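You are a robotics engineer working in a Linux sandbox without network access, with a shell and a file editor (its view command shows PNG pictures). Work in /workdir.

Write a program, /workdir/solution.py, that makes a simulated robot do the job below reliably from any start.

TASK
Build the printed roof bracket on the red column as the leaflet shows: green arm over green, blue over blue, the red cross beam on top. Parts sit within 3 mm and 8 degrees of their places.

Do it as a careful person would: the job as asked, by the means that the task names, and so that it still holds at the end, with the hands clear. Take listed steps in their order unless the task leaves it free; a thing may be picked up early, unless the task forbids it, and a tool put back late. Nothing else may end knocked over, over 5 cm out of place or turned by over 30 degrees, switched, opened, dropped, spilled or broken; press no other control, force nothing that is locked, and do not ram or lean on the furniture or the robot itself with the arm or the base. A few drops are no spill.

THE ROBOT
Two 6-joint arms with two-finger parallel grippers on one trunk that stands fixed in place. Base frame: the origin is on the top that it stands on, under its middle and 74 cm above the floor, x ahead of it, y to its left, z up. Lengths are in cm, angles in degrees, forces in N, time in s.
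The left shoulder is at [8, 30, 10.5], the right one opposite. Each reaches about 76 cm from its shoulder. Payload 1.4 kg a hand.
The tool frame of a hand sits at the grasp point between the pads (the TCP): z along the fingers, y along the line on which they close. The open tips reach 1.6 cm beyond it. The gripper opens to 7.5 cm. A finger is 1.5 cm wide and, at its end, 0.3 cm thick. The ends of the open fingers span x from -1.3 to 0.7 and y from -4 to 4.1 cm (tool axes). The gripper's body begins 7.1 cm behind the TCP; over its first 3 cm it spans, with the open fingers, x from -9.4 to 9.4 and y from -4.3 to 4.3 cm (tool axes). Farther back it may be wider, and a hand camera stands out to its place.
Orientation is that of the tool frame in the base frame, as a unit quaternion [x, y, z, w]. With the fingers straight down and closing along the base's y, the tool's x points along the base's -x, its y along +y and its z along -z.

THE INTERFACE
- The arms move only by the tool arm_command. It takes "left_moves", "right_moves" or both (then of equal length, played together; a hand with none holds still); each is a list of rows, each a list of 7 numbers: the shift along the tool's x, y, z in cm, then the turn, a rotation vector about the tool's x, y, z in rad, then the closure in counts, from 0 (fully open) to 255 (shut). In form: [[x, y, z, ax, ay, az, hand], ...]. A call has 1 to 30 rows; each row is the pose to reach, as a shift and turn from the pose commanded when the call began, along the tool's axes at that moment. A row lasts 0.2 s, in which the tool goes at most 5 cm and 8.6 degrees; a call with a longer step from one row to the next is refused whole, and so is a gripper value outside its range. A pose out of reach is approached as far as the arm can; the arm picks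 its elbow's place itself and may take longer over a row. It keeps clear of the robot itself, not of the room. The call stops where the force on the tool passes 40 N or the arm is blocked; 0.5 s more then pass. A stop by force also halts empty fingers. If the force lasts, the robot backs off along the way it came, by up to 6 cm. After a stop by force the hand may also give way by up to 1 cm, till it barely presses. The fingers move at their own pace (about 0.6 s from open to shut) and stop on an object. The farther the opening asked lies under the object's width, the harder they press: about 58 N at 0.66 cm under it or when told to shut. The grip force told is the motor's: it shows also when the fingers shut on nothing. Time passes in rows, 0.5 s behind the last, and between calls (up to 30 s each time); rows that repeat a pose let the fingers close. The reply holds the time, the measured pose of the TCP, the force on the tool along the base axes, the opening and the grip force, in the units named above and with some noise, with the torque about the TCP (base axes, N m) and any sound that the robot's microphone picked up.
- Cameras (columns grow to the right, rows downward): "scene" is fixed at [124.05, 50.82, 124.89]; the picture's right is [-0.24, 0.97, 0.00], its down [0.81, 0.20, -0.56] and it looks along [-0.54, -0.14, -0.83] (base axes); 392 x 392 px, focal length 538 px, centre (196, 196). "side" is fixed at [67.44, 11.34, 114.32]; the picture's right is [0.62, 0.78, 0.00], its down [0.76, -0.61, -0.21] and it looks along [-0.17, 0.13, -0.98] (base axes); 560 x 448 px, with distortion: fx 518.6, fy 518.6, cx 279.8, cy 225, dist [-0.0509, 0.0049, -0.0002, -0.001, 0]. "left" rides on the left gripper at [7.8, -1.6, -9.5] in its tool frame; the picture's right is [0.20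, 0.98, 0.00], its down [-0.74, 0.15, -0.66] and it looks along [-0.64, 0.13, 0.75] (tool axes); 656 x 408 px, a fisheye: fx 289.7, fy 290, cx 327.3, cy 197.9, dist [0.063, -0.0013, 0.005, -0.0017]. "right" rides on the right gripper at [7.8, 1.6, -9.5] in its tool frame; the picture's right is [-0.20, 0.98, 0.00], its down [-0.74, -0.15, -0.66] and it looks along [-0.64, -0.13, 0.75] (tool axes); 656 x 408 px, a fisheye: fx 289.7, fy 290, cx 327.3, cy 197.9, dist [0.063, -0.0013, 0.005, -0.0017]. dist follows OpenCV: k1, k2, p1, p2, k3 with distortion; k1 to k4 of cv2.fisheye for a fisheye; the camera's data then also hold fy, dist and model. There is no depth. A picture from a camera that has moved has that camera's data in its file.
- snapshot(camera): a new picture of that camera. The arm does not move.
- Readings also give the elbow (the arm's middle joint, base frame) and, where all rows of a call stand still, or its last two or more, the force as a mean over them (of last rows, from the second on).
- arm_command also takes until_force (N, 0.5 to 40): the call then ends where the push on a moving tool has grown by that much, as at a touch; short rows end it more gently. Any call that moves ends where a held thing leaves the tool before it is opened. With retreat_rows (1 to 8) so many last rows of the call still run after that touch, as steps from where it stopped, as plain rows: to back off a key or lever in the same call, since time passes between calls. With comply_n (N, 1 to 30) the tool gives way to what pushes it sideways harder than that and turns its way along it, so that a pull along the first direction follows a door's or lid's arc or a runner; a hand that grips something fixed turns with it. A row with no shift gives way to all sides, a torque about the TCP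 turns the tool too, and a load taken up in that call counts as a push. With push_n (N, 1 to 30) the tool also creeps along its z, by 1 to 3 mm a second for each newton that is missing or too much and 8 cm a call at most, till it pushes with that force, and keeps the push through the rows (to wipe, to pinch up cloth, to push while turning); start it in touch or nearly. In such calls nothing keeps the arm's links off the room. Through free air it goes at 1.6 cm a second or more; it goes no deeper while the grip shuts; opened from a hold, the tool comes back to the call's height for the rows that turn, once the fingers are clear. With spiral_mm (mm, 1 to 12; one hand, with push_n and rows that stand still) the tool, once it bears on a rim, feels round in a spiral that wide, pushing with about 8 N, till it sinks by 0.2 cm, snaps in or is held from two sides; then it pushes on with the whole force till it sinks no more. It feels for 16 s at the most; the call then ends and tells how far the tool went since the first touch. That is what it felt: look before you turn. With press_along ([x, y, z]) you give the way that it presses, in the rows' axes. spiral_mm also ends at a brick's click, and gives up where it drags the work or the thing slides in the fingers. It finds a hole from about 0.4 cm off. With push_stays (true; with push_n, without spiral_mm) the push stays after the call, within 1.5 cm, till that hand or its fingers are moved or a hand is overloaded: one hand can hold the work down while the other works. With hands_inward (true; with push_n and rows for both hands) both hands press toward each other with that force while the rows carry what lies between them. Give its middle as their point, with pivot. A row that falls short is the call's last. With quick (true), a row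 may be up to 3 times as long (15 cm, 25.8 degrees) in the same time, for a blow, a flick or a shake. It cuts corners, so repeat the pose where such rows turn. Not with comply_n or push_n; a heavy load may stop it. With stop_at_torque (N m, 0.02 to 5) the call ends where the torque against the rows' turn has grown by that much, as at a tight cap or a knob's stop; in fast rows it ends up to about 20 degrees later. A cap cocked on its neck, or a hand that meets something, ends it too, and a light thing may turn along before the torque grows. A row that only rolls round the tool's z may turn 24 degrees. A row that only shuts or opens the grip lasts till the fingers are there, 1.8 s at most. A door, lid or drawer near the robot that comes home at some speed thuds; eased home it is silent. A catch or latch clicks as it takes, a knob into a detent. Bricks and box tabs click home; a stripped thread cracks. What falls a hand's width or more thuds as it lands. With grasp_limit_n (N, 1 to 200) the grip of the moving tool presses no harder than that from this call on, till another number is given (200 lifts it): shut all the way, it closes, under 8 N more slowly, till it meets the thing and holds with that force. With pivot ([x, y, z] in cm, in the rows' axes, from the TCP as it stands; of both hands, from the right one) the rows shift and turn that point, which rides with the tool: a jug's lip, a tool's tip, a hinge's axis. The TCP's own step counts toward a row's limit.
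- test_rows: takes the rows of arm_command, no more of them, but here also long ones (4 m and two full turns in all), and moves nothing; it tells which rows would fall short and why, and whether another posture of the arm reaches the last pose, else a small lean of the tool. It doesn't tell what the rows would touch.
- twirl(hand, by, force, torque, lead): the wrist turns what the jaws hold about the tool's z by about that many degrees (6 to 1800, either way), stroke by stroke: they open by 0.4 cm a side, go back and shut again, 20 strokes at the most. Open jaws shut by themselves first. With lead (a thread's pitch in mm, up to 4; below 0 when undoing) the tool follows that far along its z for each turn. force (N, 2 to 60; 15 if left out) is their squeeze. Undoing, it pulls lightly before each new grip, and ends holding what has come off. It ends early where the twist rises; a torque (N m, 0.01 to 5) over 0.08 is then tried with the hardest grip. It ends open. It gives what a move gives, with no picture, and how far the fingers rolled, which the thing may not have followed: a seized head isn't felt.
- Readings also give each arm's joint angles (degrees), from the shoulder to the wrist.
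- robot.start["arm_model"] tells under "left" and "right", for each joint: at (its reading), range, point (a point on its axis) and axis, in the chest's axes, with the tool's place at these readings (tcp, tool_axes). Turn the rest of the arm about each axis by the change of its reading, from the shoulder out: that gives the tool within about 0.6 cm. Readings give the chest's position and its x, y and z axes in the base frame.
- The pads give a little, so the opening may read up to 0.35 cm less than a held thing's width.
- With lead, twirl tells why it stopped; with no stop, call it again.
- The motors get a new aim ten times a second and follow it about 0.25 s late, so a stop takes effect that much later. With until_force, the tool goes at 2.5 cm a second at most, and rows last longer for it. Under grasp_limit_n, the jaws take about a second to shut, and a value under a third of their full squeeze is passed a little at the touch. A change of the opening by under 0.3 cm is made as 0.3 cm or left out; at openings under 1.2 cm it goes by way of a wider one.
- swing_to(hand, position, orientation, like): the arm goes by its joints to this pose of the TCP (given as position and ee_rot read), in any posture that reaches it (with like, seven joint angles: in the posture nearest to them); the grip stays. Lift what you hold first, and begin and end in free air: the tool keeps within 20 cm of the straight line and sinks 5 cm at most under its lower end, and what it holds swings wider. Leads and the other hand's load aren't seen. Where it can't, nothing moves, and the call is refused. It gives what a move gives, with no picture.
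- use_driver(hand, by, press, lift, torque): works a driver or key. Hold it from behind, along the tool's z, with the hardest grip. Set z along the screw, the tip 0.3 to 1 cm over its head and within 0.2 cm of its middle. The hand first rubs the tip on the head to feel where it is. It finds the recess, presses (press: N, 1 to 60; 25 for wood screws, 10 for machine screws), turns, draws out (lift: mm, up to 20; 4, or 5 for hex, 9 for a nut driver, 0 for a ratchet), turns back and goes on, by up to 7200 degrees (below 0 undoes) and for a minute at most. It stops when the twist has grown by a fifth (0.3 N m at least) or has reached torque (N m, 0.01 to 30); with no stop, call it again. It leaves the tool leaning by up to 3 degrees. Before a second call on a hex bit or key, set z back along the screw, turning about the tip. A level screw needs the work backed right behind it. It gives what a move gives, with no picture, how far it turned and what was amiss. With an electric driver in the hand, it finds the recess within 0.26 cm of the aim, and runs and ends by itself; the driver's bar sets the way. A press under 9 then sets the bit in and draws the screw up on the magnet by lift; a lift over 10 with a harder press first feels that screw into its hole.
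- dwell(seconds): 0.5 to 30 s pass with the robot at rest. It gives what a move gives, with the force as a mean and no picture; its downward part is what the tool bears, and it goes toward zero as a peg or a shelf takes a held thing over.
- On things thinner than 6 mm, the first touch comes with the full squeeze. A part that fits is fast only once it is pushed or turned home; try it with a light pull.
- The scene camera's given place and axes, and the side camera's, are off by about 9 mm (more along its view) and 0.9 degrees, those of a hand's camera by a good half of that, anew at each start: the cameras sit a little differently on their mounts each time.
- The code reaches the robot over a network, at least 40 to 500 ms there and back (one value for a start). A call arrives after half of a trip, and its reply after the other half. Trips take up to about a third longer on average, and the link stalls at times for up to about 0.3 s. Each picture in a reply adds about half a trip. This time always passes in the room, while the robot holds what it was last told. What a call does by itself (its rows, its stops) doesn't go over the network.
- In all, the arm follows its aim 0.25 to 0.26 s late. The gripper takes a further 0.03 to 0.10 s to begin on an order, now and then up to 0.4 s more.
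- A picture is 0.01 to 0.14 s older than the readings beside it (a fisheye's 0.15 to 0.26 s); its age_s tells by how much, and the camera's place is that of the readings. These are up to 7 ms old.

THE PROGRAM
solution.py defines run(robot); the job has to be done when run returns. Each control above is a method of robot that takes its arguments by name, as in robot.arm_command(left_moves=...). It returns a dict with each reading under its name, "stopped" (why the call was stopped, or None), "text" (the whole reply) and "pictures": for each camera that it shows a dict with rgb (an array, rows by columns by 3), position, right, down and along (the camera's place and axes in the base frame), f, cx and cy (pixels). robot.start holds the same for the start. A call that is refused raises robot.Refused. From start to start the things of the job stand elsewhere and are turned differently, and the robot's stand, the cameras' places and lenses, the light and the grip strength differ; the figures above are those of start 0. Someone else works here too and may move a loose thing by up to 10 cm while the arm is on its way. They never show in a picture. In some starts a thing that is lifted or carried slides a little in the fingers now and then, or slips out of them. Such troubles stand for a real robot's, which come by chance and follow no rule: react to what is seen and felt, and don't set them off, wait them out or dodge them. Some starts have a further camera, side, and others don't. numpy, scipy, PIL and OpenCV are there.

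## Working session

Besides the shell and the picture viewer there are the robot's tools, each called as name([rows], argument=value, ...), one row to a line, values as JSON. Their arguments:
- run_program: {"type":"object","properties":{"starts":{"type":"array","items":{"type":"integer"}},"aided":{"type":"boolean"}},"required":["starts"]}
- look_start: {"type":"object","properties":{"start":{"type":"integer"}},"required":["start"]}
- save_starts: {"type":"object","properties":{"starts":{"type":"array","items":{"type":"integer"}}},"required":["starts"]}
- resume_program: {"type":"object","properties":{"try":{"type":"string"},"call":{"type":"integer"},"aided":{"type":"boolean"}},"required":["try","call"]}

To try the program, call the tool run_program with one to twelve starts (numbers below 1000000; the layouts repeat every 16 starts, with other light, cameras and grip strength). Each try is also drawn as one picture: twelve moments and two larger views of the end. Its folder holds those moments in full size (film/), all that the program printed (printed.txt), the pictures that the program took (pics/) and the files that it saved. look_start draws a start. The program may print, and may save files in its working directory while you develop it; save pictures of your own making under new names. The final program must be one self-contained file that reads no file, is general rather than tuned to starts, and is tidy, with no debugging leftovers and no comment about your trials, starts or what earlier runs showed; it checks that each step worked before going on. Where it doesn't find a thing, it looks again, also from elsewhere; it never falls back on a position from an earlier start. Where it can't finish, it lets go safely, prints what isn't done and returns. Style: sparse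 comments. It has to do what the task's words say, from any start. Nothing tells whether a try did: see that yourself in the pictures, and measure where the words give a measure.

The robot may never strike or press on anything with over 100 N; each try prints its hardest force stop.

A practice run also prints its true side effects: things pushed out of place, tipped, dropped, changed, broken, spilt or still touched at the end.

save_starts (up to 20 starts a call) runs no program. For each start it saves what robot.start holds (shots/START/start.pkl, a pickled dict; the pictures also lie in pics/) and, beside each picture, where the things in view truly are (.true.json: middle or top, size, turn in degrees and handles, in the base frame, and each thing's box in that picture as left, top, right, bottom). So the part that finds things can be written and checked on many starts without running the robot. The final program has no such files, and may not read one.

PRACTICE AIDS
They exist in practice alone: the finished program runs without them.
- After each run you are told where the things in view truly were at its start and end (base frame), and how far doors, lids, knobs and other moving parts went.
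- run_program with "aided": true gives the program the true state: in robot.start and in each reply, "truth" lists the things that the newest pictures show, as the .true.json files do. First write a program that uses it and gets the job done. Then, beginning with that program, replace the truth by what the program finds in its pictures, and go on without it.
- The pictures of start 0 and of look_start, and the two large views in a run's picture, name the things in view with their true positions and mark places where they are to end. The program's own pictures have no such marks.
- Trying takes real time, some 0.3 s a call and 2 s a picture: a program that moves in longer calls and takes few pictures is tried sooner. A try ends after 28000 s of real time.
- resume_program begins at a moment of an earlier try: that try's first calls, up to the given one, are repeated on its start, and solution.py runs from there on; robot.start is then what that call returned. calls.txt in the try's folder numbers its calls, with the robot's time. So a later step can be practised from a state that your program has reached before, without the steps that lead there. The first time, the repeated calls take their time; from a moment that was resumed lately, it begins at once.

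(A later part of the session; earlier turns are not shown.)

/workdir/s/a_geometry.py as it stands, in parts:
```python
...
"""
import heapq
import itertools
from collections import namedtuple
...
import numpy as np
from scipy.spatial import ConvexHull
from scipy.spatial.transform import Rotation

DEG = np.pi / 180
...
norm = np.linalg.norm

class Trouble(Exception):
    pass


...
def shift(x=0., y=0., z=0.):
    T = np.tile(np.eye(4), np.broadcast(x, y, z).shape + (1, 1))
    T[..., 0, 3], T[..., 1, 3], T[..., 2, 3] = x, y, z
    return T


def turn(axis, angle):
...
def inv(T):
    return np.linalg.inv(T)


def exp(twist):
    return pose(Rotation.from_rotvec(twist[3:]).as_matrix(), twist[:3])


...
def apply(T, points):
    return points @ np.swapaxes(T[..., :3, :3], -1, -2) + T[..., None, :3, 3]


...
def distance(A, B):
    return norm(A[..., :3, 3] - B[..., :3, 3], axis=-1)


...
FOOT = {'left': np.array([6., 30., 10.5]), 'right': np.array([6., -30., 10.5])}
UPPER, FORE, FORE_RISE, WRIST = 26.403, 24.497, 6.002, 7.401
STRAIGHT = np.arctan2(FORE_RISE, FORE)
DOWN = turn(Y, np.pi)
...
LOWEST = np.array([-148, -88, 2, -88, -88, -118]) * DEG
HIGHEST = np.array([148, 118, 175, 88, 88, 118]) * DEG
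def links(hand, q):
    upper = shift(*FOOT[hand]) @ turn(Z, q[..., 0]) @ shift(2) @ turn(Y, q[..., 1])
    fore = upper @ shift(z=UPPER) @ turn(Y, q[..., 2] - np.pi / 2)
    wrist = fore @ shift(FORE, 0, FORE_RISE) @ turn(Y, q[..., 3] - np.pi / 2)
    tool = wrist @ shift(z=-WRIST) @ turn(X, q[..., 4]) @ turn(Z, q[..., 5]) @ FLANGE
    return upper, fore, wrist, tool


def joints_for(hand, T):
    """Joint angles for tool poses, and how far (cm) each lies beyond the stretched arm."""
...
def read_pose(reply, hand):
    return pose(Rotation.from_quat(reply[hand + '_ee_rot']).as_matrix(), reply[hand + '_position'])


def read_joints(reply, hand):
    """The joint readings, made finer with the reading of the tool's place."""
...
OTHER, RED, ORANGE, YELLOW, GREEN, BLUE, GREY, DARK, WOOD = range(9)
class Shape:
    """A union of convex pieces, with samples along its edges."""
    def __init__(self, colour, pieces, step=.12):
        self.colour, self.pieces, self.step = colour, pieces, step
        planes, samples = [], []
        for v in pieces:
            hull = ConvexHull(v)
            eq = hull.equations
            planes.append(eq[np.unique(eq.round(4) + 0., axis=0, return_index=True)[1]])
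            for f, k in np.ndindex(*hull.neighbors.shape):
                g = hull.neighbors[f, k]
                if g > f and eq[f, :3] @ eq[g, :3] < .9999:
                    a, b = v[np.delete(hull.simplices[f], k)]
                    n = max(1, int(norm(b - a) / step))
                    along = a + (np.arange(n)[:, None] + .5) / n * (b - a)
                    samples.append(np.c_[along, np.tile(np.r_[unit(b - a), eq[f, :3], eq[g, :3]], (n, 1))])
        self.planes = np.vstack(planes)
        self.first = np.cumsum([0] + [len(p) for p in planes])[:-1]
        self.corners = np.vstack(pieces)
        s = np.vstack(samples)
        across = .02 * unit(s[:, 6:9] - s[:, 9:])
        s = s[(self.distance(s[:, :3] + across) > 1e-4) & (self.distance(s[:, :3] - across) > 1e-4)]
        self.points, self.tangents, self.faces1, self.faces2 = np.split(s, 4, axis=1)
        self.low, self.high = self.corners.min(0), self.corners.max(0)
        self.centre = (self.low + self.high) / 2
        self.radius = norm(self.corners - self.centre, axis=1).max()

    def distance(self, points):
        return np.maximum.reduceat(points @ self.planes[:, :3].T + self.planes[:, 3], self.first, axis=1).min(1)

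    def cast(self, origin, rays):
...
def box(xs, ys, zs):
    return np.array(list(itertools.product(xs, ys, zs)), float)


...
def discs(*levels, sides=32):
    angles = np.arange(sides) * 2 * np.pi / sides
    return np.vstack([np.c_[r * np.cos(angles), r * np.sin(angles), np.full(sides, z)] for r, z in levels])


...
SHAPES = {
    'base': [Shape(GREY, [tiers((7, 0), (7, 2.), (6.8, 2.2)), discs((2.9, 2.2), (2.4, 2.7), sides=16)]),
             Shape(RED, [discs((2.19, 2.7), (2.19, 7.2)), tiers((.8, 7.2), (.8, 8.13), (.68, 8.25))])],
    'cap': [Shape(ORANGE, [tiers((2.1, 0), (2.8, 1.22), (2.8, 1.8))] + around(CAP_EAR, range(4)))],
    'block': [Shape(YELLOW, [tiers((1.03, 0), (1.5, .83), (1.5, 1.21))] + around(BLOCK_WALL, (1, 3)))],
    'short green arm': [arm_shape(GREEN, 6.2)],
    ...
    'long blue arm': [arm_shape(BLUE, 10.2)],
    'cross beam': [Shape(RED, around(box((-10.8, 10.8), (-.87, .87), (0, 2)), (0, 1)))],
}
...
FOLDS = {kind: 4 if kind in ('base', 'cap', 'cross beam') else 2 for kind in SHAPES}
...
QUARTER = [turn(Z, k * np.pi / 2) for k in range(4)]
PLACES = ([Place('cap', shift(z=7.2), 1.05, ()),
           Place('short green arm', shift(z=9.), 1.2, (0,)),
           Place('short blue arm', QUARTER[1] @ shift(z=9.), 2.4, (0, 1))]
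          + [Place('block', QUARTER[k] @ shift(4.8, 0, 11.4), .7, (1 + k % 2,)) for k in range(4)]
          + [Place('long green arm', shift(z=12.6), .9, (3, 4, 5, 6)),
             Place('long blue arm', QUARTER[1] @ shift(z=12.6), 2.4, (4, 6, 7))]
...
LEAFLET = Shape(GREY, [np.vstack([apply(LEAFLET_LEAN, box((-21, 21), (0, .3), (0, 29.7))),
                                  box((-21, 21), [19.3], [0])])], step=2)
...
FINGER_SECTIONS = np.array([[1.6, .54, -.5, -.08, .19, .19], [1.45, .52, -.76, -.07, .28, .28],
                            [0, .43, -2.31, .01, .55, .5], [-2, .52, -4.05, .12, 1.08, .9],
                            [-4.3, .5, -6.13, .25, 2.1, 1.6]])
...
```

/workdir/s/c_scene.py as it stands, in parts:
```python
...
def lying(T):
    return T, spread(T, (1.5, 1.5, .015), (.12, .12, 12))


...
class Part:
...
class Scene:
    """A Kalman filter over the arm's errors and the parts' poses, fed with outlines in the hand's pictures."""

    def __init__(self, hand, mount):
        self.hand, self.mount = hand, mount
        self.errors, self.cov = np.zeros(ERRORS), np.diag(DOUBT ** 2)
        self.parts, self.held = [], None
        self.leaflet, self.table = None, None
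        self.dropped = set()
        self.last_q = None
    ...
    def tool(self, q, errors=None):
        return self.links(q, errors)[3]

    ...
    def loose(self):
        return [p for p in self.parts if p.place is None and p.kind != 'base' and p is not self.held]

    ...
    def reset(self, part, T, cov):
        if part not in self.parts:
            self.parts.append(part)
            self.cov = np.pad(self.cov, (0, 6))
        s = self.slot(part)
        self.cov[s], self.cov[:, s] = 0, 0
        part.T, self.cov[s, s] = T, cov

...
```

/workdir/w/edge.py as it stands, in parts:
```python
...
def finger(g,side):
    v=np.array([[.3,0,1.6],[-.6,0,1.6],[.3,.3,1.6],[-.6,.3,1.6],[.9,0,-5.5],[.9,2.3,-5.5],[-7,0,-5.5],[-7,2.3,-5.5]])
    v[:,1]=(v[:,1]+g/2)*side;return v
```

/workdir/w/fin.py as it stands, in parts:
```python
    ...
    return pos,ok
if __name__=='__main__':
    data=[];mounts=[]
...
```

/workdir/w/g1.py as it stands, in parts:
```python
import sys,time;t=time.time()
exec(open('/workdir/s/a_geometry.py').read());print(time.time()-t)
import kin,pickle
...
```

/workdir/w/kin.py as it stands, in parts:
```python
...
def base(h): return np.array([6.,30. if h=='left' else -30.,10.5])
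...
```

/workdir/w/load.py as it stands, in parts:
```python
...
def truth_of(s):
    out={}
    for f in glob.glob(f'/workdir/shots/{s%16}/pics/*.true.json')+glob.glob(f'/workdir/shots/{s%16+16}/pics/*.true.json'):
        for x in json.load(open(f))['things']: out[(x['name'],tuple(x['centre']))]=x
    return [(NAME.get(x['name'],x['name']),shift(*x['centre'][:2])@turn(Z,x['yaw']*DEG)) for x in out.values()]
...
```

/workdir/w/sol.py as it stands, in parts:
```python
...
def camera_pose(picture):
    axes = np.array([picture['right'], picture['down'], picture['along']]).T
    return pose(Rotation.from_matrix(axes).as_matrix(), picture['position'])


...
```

View /workdir/w/plot0.png

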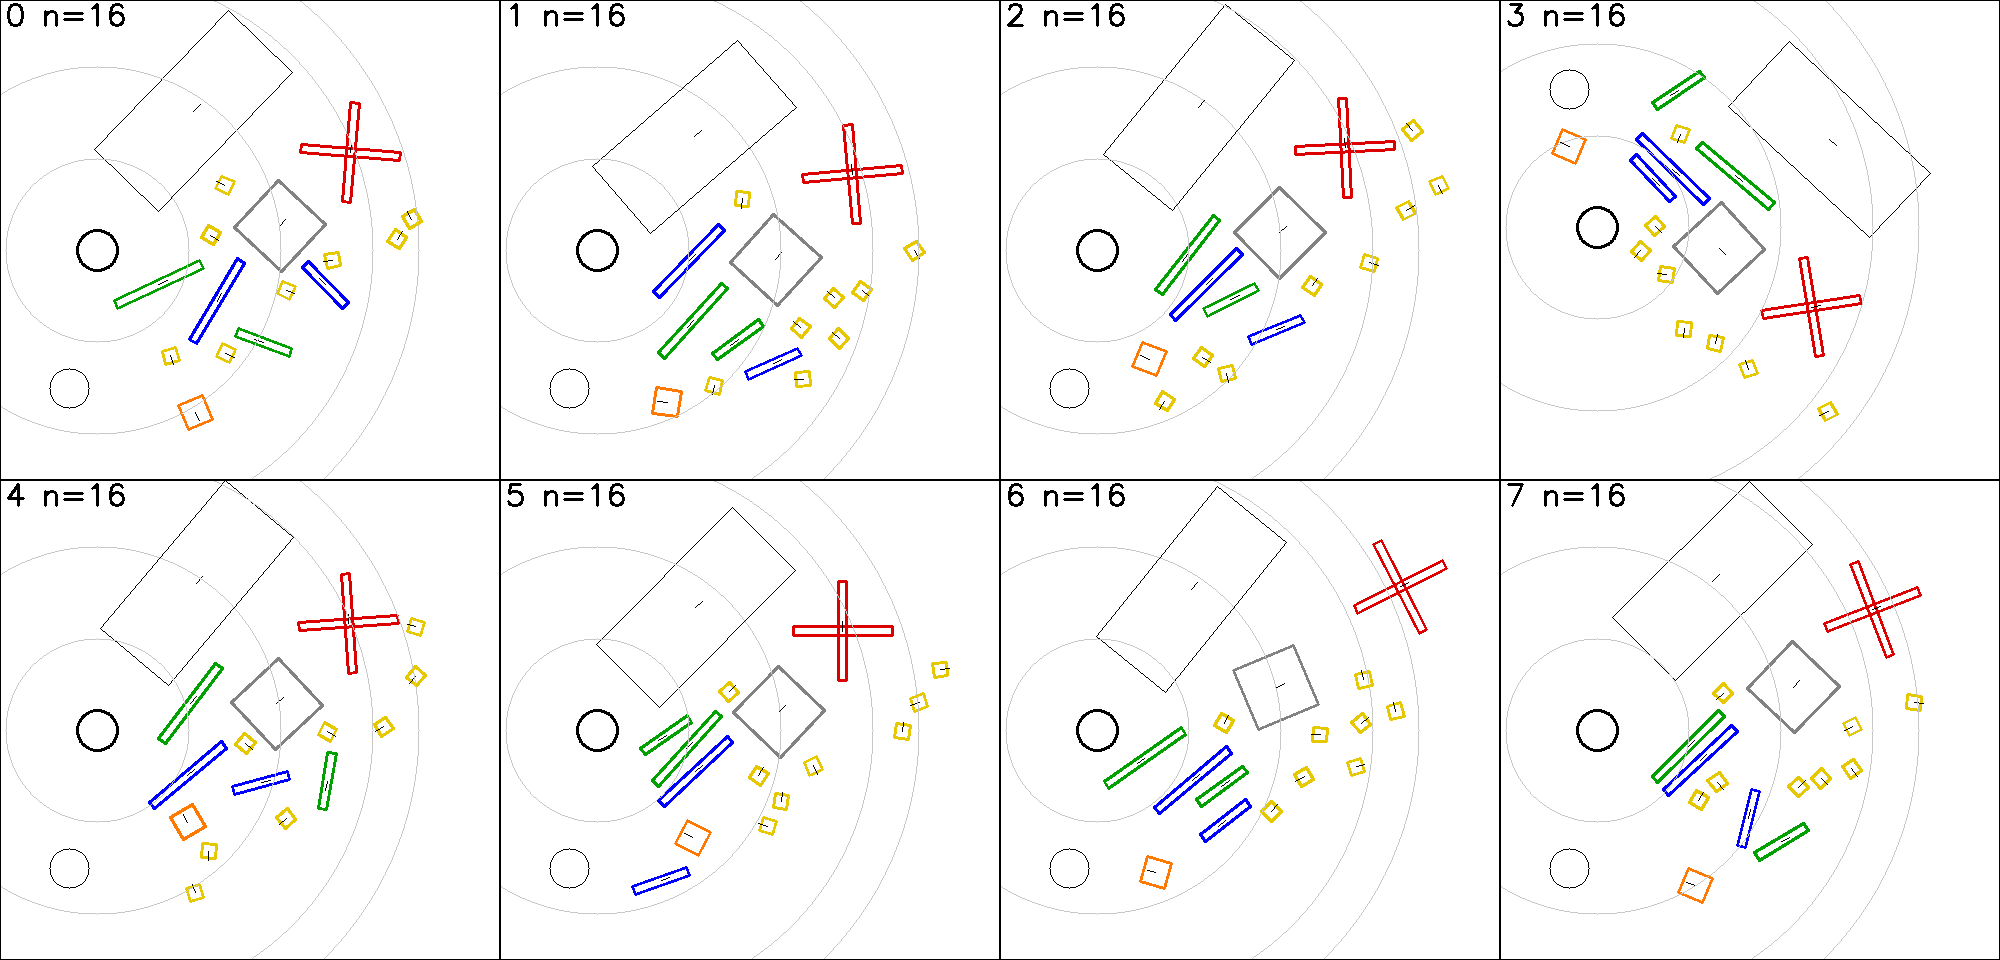

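View /workdir/start0/pics/000_scene.png

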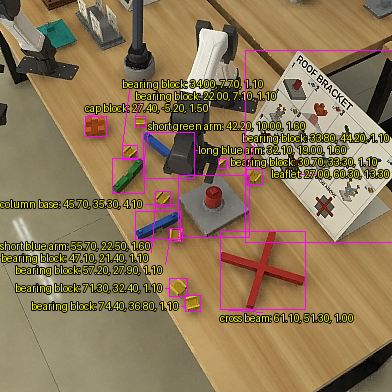

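```bash
cd /workdir && python - <<'EOF'
import re
s=open('s/a_geometry.py').read()
s=s.replace("import heapq\n","").replace("from scipy.spatial import ConvexHull\n","from scipy.sparse.csgraph import dijkstra\nfrom scipy.spatial import ConvexHull\n")
s=s.replace("""        self.corners = np.vstack(pieces)
""","""        self.corners = np.vstack(pieces)
        self.bounds = np.array([[v.min(0) for v in pieces], [v.max(0) for v in pieces]])
""")
s=s.replace("""        return np.maximum.reduceat(points @ self.planes[:, :3].T + self.planes[:, 3], self.first, axis=1).min(1)
""","""        \"\"\"A lower bound of each point's distance, negative inside.\"\"\"
        planes = np.maximum.reduceat(points @ self.planes[:, :3].T + self.planes[:, 3], self.first, axis=1)
        boxes = norm(points[:, None] - np.clip(points[:, None], *self.bounds), axis=2)
        return np.where(planes > 0, np.maximum(planes, boxes), planes).min(1)
""")
s=s.replace('''class Trouble(Exception):
    pass
''','''class Setback(Exception):
    """A step didn't work out and has to be planned anew."""


class Stuck(Exception):
    """The job can't be finished."""
''')
open('s/a_geometry.py','w').write(s)
EOF
cat > s/d_room.py <<'EOF'
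# ---------------------------------------------------------------- keeping clear

def balls(radius, xs, ys, zs):
    return np.pad(box(xs, ys, zs), ((0, 0), (0, 1)), constant_values=radius)


def finger_balls():
    rows = [balls(1.5, np.linspace(-8.2, -.3, 7), [1.3], [-5.6])]
    for z in (1.45, 1.1, .7, .25, -.3, -1, -1.8, -2.7, -3.6):
        front, back, inner, outer = (np.interp(-z, -FINGER_SECTIONS[:, 0], FINGER_SECTIONS[:, k]) for k in (1, 2, 3, 4))
        r = (outer - inner) / 2
        rows.append(balls(r, np.linspace(front - r, back + r, 4 if z > .5 else 6), [inner + r], [z]))
    return np.vstack(rows)


# The arm as balls (x, y, z, radius) in the frames of its links, and one finger.
LINK_BALLS = [balls(4.2, [0], [0], np.linspace(8, UPPER, 6)),
              balls(3.6, np.linspace(5, FORE, 7), [0], [FORE_RISE]),
              balls(3.6, [0, 3, 6], [0], [-WRIST, -3.5]),
              np.vstack([balls(1.8, np.linspace(-8, -.5, 5), np.linspace(-2.9, 2.9, 4), [-8.6]),
                         balls(3.3, [-4.4], [0], [-11.5, -14, -16.6]), balls(1.5, [1.5, 3.5], [0], [-10.3])])]
CAMERA_BALLS = np.array([[8.4, 1.7, -10.3, 1.9], [5.8, 1.2, -10.3, 1.5]])
FINGER_BALLS = finger_balls()
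FAR, MARGIN = 3., 1.8
TOWER = np.array([0, -5, 68, 86, 0, 0]) * DEG
Solid = namedtuple('Solid', 'shape T part')
Load = namedtuple('Load', 'kind T')


def solids_of(kind, T, part=None):
    return [Solid(shape, T, part) for shape in SHAPES[kind]]


class Room:
    """Tells how far the arm and its load stay from everything else, and finds ways through."""

    def __init__(self, scene, idle_hand, idle_q):
        self.scene, self.random = scene, np.random.default_rng(0)
        self.hand_balls = np.vstack([LINK_BALLS[3], CAMERA_BALLS * (1, np.sign(scene.mount[1, 3]), 1, 1)])
        idle = np.vstack([apply(T, b[:, :3]) for T, b in zip(links(idle_hand, idle_q), LINK_BALLS)]
                         + [FOOT[idle_hand], links(idle_hand, idle_q)[3][:3, 3]])
        foot = shift(*FOOT[scene.hand][:2])
        pieces = [(idle[:, None] + box((-6, 6), (-5, 5), (-4, 4))).reshape(-1, 3),
                  discs((4.6, 0), (4.6, 9), sides=8), discs((2.5, 9), (2.5, 90), sides=8),
                  apply(foot, box((-4.5, 4.5), (-10.5, 10.5), (0, 1.5))), apply(foot, discs((4.5, 0), (4.5, 7), sides=8))]
        self.robot = [Solid(Shape(OTHER, [piece], step=9), np.eye(4), None) for piece in pieces]

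    def solids(self, without=()):
        scene = self.scene
        leaflet = [] if scene.leaflet is None else [Solid(LEAFLET, scene.leaflet, None)]
        return self.robot + leaflet + [s for p in scene.parts if p is not scene.held and p not in without
                                       for s in solids_of(p.kind, p.T, p)]

    def gaps(self, q, opening, solids, load=None):
        """For each posture the free distance, up to FAR, to each solid, to the arm itself and to the table."""
        frames = self.scene.links(q)
        half = np.broadcast_to(opening, len(q)) / 2
        groups = list(zip(frames, LINK_BALLS[:3] + [self.hand_balls]))
        groups += [(frames[3] @ shift(y=side * half), FINGER_BALLS * (1, side, 1, 1)) for side in (-1, 1)]
        if load:
            shape = SHAPES[load.kind][0]
            groups.append((frames[3] @ load.T, np.pad(shape.points[::8], ((0, 0), (0, 1)), constant_values=.1)))
        free = np.full((len(q), len(solids) + 2), FAR)
        limits = np.array([(c.min(0), c.max(0)) for s in solids for c in [apply(s.T, s.shape.corners)]]).reshape(-1, 2, 3)
        for k, (frame, spheres) in enumerate(groups):
            P, r = apply(frame, spheres[:, :3]), spheres[:, 3]
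            reach = r.max() + FAR
            near = ((P.min(1)[:, None] - reach < limits[:, 1]) & (P.max(1)[:, None] + reach > limits[:, 0])).all(2)
            for i in np.flatnonzero(near.any(0)):
                rows = np.flatnonzero(near[:, i])
                n, m = np.nonzero(norm(P[rows] - np.clip(P[rows], *limits[i]), axis=2) < r + FAR)
                np.minimum.at(free[:, i], rows[n], solids[i].shape.distance(apply(inv(solids[i].T), P[rows[n], m])) - r[m])
            if k > 1:
                local = apply(inv(frames[0]), P)
                beside = norm(local - np.clip(local, 0, (0, 0, UPPER)), axis=2) - r - 4.5
                free[:, -2] = np.minimum(free[:, -2], beside.min(1))
            free[:, -1] = np.minimum(free[:, -1], (P[..., 2] - r).min(1))
        return free

    def apart(self, a, b):
        """A rough measure of how far the hand travels between postures."""
        weights = np.array([25, 20, 15, 12, 12, 9])
        return distance(links(self.scene.hand, a)[3], links(self.scene.hand, b)[3]) + .5 * norm((a - b) * weights, axis=-1)

    def stations(self, start, goal, count):
        random, ends = self.random, self.scene.tool(np.array([start, goal]))
        above = shift(z=np.array([1.5, 3, 5, 8, 12]))[:, None] @ ends
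        moves = random.normal(size=(count, 6)) * random.uniform(.2, 1, (count, 1)) * (6, 6, 6, .3, .3, .3)
        around_ends = [shift(*m[:2], abs(m[2])) @ ends[i % 2] @ exp(m * (0, 0, 0, 1, 1, 1)) for i, m in enumerate(moves)]
        q, slack = self.scene.joints_for(np.concatenate([above.reshape(-1, 4, 4), around_ends]))
        between = start + (goal - start) * np.clip(random.uniform(-.15, 1.15, (count, 1)), 0, 1)
        between += (TOWER - between) * (0, 1, 1, 1, 1, 0) * random.uniform(0, 1, (count, 1)) ** 1.5
        between += random.normal(size=(count, 6)) * random.uniform(0, 1, (count, 1)) * np.array([8, 8, 10, 14, 12, 12]) * DEG
        between[:, 2] = np.maximum(between[:, 2], STRAIGHT + 10 * DEG)
        return np.vstack([q[slack > DEG], np.clip(between, LOWEST + DEG, HIGHEST - DEG)])

    def route(self, start, goal, opening, load=None):
        """Straight legs in joint space, each as postures with their free distances."""
        solids, ends = self.solids(), np.array([start, goal])
        tight = self.gaps(ends, opening, solids, load)

        def check(q):
            free = self.gaps(q, opening, solids, load)
            away = self.apart(q[:, None], ends)[..., None]
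            needed = np.minimum(MARGIN, (tight - .15 + .12 * away).min(1))
            return (free >= needed).all(1), free.min(1)

        for count in (30, 70, 150):
            nodes = self.stations(start, goal, count)
            nodes = np.vstack([ends, nodes[check(nodes)[0]]])
            cost, legs = self.apart(nodes[:, None], nodes) + 2, {}
            for _ in range(4 * count):
                before = dijkstra(cost, indices=0, return_predecessors=True)[1]
                if before[1] < 0:
                    break
                way = [1]
                while way[0]:
                    way.insert(0, before[way[0]])
                for i, j in zip(way, way[1:]):
                    if (i, j) not in legs:
                        q = np.linspace(nodes[i], nodes[j], 3 + int(cost[i, j] / 1.5))
                        clear, free = check(q)
                        if not clear.all():
                            cost[i, j] = cost[j, i] = np.inf
                            break
                        legs[i, j] = q, free
                else:
                    return [legs[leg] for leg in zip(way, way[1:])]
        raise Setback('no free way')


# ---------------------------------------------------------------- grasps

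Grasps = namedtuple('Grasps', 'poses width merits')
PAD_MIDDLE = np.array([-.4, 0, .7])
PAD = np.array([[x, 0, z] for z in np.arange(1.5, -1, -.2) for x in np.arange(.4, max(-1.9, z - 2.2), -.2)])
SPARE, LIFT = .8, 3.5


def grasp_table(kind):
    """Tool poses in the part's frame, one row of them for each turn that leaves the part the same."""
    shape = SHAPES[kind][0]
    half, width = shape.high[0], 2 * shape.high[1] if kind != 'cross beam' else 1.74
    sides = QUARTER[:2 if kind == 'block' else 1]
    along = np.arange(-int(half) + 1, int(half), 1 if half < 7 else 1.5) if half > 3 else [0] if half < 2 else [-1.6, 0, 1.6]
    heights = shape.bounds[1, -1 if kind == 'cap' else 0, 2] * 0 + np.array({'cap': (1.7, 2.1), 'block': (1.15, 1.4, 1.65)}.get(kind, (1.25, 1.55, 1.85)))
    pitches = turn(Y, np.arange(0, 360, 7.5) * DEG)
    poses = np.concatenate([side @ shift(x, 0, z) @ pitches @ DOWN @ shift(*-PAD_MIDDLE)
                            for side in sides for x in along for z in heights])
    touch = shape.distance(apply(poses, PAD + (0, width / 2 - .05, 0)).reshape(-1, 3)).reshape(len(poses), -1) < 0
    area = touch.sum(1) * .04
    middle = (apply(poses, PAD) * touch[..., None]).sum(1) / touch.sum(1, keepdims=True).clip(1)
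    merits = np.minimum(area, 2.6) / 1.3 - .15 * norm(middle[:, :2], axis=1)
    keep = area > .6
    return Grasps(np.array([S @ poses[keep] for S in QUARTER[::4 // FOLDS[kind]]]), width, merits[keep])


GRASPS = {kind: grasp_table(kind) for kind in SHAPES if kind != 'base'}


def rate_grasps(room, kind, T, solids, among=True):
    """How well each grasp suits the part at this pose; -inf where the hand can't get there and up again."""
    table = GRASPS[kind]
    tools = T @ table.poses
    score = np.full(tools.shape[:2], -np.inf)
    index = np.argwhere((tools[..., 2, 2] < -.5) & among)
    lifted = shift(z=np.linspace(0, LIFT, 4))[:, None] @ tools[tuple(index.T)]
    q, slack = room.scene.joints_for(lifted)
    slack = slack.min(0)
    alive, free = np.flatnonzero(slack > 1.5 * DEG), np.full(len(index), FAR)
    for postures in q:
        if len(alive):
            gaps = room.gaps(postures[alive], table.width + SPARE, solids + solids_of(kind, T))
            free[alive] = np.minimum(free[alive], np.delete(gaps, (-3, -1), 1).min(1))
            alive = alive[(gaps.min(1) > .15) & (gaps[:, -3] > .3) & (gaps[:, -1] > .28)]
    lean = np.arcsin(-lifted[0, alive, 2, 0]) / (45 * DEG)
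    score[tuple(index[alive].T)] = (np.minimum(free[alive], 1.2) + np.minimum(slack[alive] / (8 * DEG), 1)
                                    - .6 * (lean - .1) ** 2 - 2.2)
    return score
EOF
cat > w/p1.py <<'EOF'
from load import *
def true_scene(s):
    tr=truth_of(s);base=[T for k,T in tr if k=='base'][0];h='left' if base[1,3]>0 else 'right';o='right' if h=='left' else 'left'
    st=pickle.load(open(f'/workdir/shots/{s}/start.pkl','rb'))
    sc=Scene(h,inv(read_pose(st,h))@camera_pose(st['pictures'][h]))
    for k,T in tr:
        if k=='leaflet': sc.leaflet=T@shift(y=-9.65)
        else: sc.reset(Part(k,T),*lying(T))
    return sc,Room(sc,o,read_joints(st,o)),base
if __name__=='__main__':
  print({k:g.poses.shape[:2] for k,g in GRASPS.items()})
  for s in range(16):
    t=time.time();sc,room,base=true_scene(s)
    st=lambda n,skip=None:[x for i,p in enumerate(PLACES[:n]) if i!=skip for x in solids_of(p.kind,base@p.pose)]
    fixed=room.solids(sc.loose());W=[]
    for i,p in enumerate(PLACES):
        n=7 if 3<=i<7 else 13 if 9<=i<13 else i
        W.append(rate_grasps(room,p.kind,base@p.pose,fixed+st(n,i)).max(0)+GRASPS[p.kind].merits)
    print(s,'place',' '.join('%.1f'%w.max() for w in W))
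    order={p.kind:i for i,p in enumerate(PLACES)};out=[]
    for p in sorted(sc.loose(),key=lambda p:order[p.kind]):
        r=norm(p.T[:2,3]-FOOT[sc.hand][:2])
        if p.kind=='block':
            gone=[o for o in sc.loose() if order[o.kind]<3]
            a=rate_grasps(room,p.kind,p.T,room.solids([p])).max(0);b=rate_grasps(room,p.kind,p.T,room.solids([p]+gone)+st(7)).max(0)
            c=rate_grasps(room,p.kind,p.T,room.solids([o for o in sc.loose() if o.kind!='cross beam'])+st(13)).max(0)
            out.append('b%d:%s%s%s/%d%d'%(r,*['n' if x.max()>-9 else '-' for x in(a,b,c)],sum((b+W[i]).max()>-9 for i in range(3,7)),sum((c+W[i]).max()>-9 for i in range(9,13))))
        else:
            i=order[p.kind];gone=[o for o in sc.loose() if order[o.kind]<=i]
            a=rate_grasps(room,p.kind,p.T,room.solids([p])).max(0);b=rate_grasps(room,p.kind,p.T,room.solids(gone)+st(i)).max(0)
            out.append('%s%d:%s%s/%.1f'%(''.join(w[0] for w in p.kind.split()[:2]).upper(),r,*['n' if x.max()>-9 else '-' for x in(a,b)],(b+W[i]).max()))
    print('  ',' '.join(out).replace('-inf','X'),'t%.0f'%(time.time()-t))
EOF
cd w && python p1.py
```

```text
{'cap': (4, 288), 'block': (2, 287), 'short green arm': (2, 1577), 'short blue arm': (2, 1584), 'long green arm': (2, 1865), 'long blue arm': (2, 1872), 'cross beam': (4, 1872)}
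0 place 1.7 1.2 1.2 1.6 1.8 1.7 1.6 1.5 0.5 1.5 1.6 1.6 1.4 1.4
   C41:nn/1.7 SG41:nn/1.2 SB50:nn/1.1 LG15:nn/1.4 LB28:nn/0.3 b27:nnn/44 b35:nnn/44 b41:nnn/44 b24:nnn/44 b51:nn-/40 b31:nnn/40 b68:---/00 b65:---/00 CB59:nn/0.9 t3
1 place 1.7 1.2 1.2 1.6 1.7 1.8 1.6 1.5 0.6 1.5 1.6 1.5 1.5 1.4
   C36:nn/1.7 SG36:nn/1.2 SB45:nn/1.2 LG25:nn/1.4 LB20:nn/0.5 b38:nnn/44 b55:nnn/44 b52:nnn/44 b33:nnn/43 b52:nnn/41 b58:nnn/44 b47:nnn/44 b69:---/00 CB57:nn/0.9 t3
2 place 1.7 1.2 1.2 1.6 1.8 1.7 1.6 1.5 0.5 1.5 1.6 1.6 1.4 1.4
   C26:nn/1.7 SG31:nn/1.2 SB42:nn/1.2 LG19:nn/1.4 LB24:nn/0.3 b32:nnn/44 b47:nnn/42 b38:nnn/44 b35:nnn/44 b59:n--/00 b75:---/00 b67:---/00 b73:---/00 CB58:nn/0.9 t3
3 place 1.7 1.2 1.2 1.7 1.7 1.7 1.8 1.6 0.6 1.6 1.6 1.1 -0.3 1.5
   C18:nn/1.7 SG34:nn/1.2 SB16:nn/1.2 LG32:nn/1.5 LB20:nn/0.6 b27:nnn/44 b12:nnn/40 b18:nnn/43 b29:nnn/44 b10:nn-/20 b64:nn-/40 b45:nnn/44 b35:nnn/44 CB49:nn/1.2 t4
4 place 1.7 1.2 1.2 1.6 1.8 1.7 1.6 1.5 0.5 1.5 1.2 1.6 1.4 1.4
   C28:nn/1.7 SG51:--/X SB37:nn/1.2 LG21:nn/1.4 LB21:nn/0.3 b35:nnn/44 b41:nnn/44 b32:nn-/40 b45:nnn/44 b70:---/00 b50:nn-/40 b62:-nn/44 b72:---/00 CB59:nn/0.9 t2
5 place 1.7 1.2 1.2 1.6 1.7 1.7 1.6 1.5 0.5 1.5 1.6 1.6 1.4 1.4
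   C31:nn/1.7 SG15:nn/1.1 SB35:nn/1.2 LG19:nn/1.4 LB23:nn/0.3 b42:nnn/44 b29:n-n/04 b36:nnn/44 b47:nn-/40 b42:nnn/44 b75:---/00 b70:---/00 b66:---/00 CB57:nn/0.9 t3
6 place 1.7 1.2 0.9 1.6 -0.3 1.7 0.7 1.5 -0.2 1.5 -0.3 1.7 -0.1 1.4
   C33:nn/1.7 SG29:nn/1.2 SB34:nn/0.7 LG12:nn/0.6 LB23:nn/-0.6 b41:nnn/44 b56:nnn/32 b46:nnn/44 b27:nnn/43 b57:nnn/22 b59:nnn/22 b65:nnn/22 b48:nnn/40 CB72:nn/X t3
7 place 1.7 1.2 1.1 1.5 1.8 1.7 1.5 1.5 0.4 1.4 1.2 1.6 1.1 1.4
   C39:nn/1.7 SG46:nn/1.2 SB38:nn/1.0 LG20:nn/1.2 LB23:nn/0.0 b49:nnn/44 b26:nnn/44 b28:nnn/44 b28:nnn/44 b56:nnn/44 b45:nnn/44 b55:nn-/40 b69:---/00 CB65:nn/0.6 t3
8 place 1.7 1.2 1.2 1.6 1.7 1.7 1.6 1.5 0.5 1.5 1.6 1.6 1.5 1.4
   C31:nn/1.7 SG44:nn/1.2 SB41:nn/1.2 LG16:nn/1.4 LB30:nn/0.4 b25:nnn/44 b43:nnn/44 b47:nnn/44 b36:nnn/44 b46:nnn/44 b68:---/00 b52:nnn/44 b58:nnn/43 CB59:nn/-0.4 t3
9 place 1.7 1.2 1.2 1.6 1.7 1.7 1.5 1.5 0.5 1.4 1.6 1.5 1.4 1.4
   C25:nn/1.7 SG22:nn/1.2 SB12:nn/1.1 LG22:nn/1.4 LB33:nn/0.2 b50:nnn/44 b39:nnn/44 b49:nnn/44 b45:nnn/44 b50:nn-/40 b39:nnn/44 b64:---/00 b75:---/00 CB60:n-/X t3
10 place 1.7 1.2 1.2 1.6 1.6 1.6 1.6 1.5 0.5 1.5 1.4 1.4 1.6 1.3
   C15:nn/1.7 SG25:nn/1.2 SB18:nn/1.2 LG32:nn/1.4 LB19:nn/0.4 b23:nnn/44 b28:nnn/44 b50:nnn/44 b40:nnn/44 b9:nnn/01 b41:nnn/44 b34:nnn/44 b52:nnn/44 CB68:nn/0.5 t3
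11 place 1.7 1.2 1.2 1.7 1.7 1.8 1.8 1.6 0.6 1.6 1.6 1.5 -0.3 1.5
   C9:nn/1.1 SG38:nn/1.2 SB12:nn/1.2 LG33:nn/1.5 LB21:nn/0.5 b15:nnn/44 b18:nnn/43 b24:nnn/44 b16:nnn/44 b34:nnn/44 b49:nnn/43 b23:nnn/44 b57:nnn/44 CB48:nn/1.2 t4
12 place 1.7 1.2 1.2 1.6 1.8 1.7 1.5 1.5 0.5 1.5 1.2 1.6 1.4 1.4
   C30:nn/1.7 SG42:nn/1.2 SB31:nn/1.2 LG15:nn/1.4 LB26:nn/0.3 b44:nnn/44 b41:nnn/44 b48:nnn/44 b52:nnn/44 b39:nnn/44 b56:nn-/40 b45:nnn/44 b66:---/00 CB57:nn/0.9 t3
13 place 1.7 1.2 1.2 1.7 1.6 1.7 1.8 1.5 0.5 1.5 1.4 1.6 -0.3 1.4
   C27:nn/1.7 SG20:nn/1.2 SB19:nn/1.1 LG18:nn/1.5 LB25:nn/0.3 b11:nnn/20 b14:nnn/43 b41:nnn/44 b39:nnn/44 b57:nnn/43 b65:---/00 b48:nnn/44 b43:nnn/43 CB60:nn/0.9 t3
14 place 1.7 1.2 1.2 1.6 1.7 1.8 1.6 1.4 0.6 1.4 1.6 1.4 1.5 1.4
   C35:nn/1.7 SG29:nn/1.2 SB46:nn/1.2 LG18:nn/1.3 LB22:nn/0.5 b39:nnn/44 b29:nnn/44 b45:nnn/44 b55:nnn/44 b62:nnn/44 b60:n--/00 b48:nn-/40 b73:---/00 CB56:nn/0.2 t3
15 place 1.7 1.2 1.2 1.5 1.7 1.6 1.5 1.5 0.4 1.4 1.5 1.5 1.4 1.3
   C24:nn/1.7 SG47:nn/1.2 SB30:nn/1.1 LG16:nn/1.4 LB36:nn/0.2 b47:nnn/44 b41:nnn/44 b49:nnn/44 b43:nnn/44 b39:nnn/44 b61:---/00 b58:n--/00 b65:---/00 CB65:nn/-1.6 t3
```

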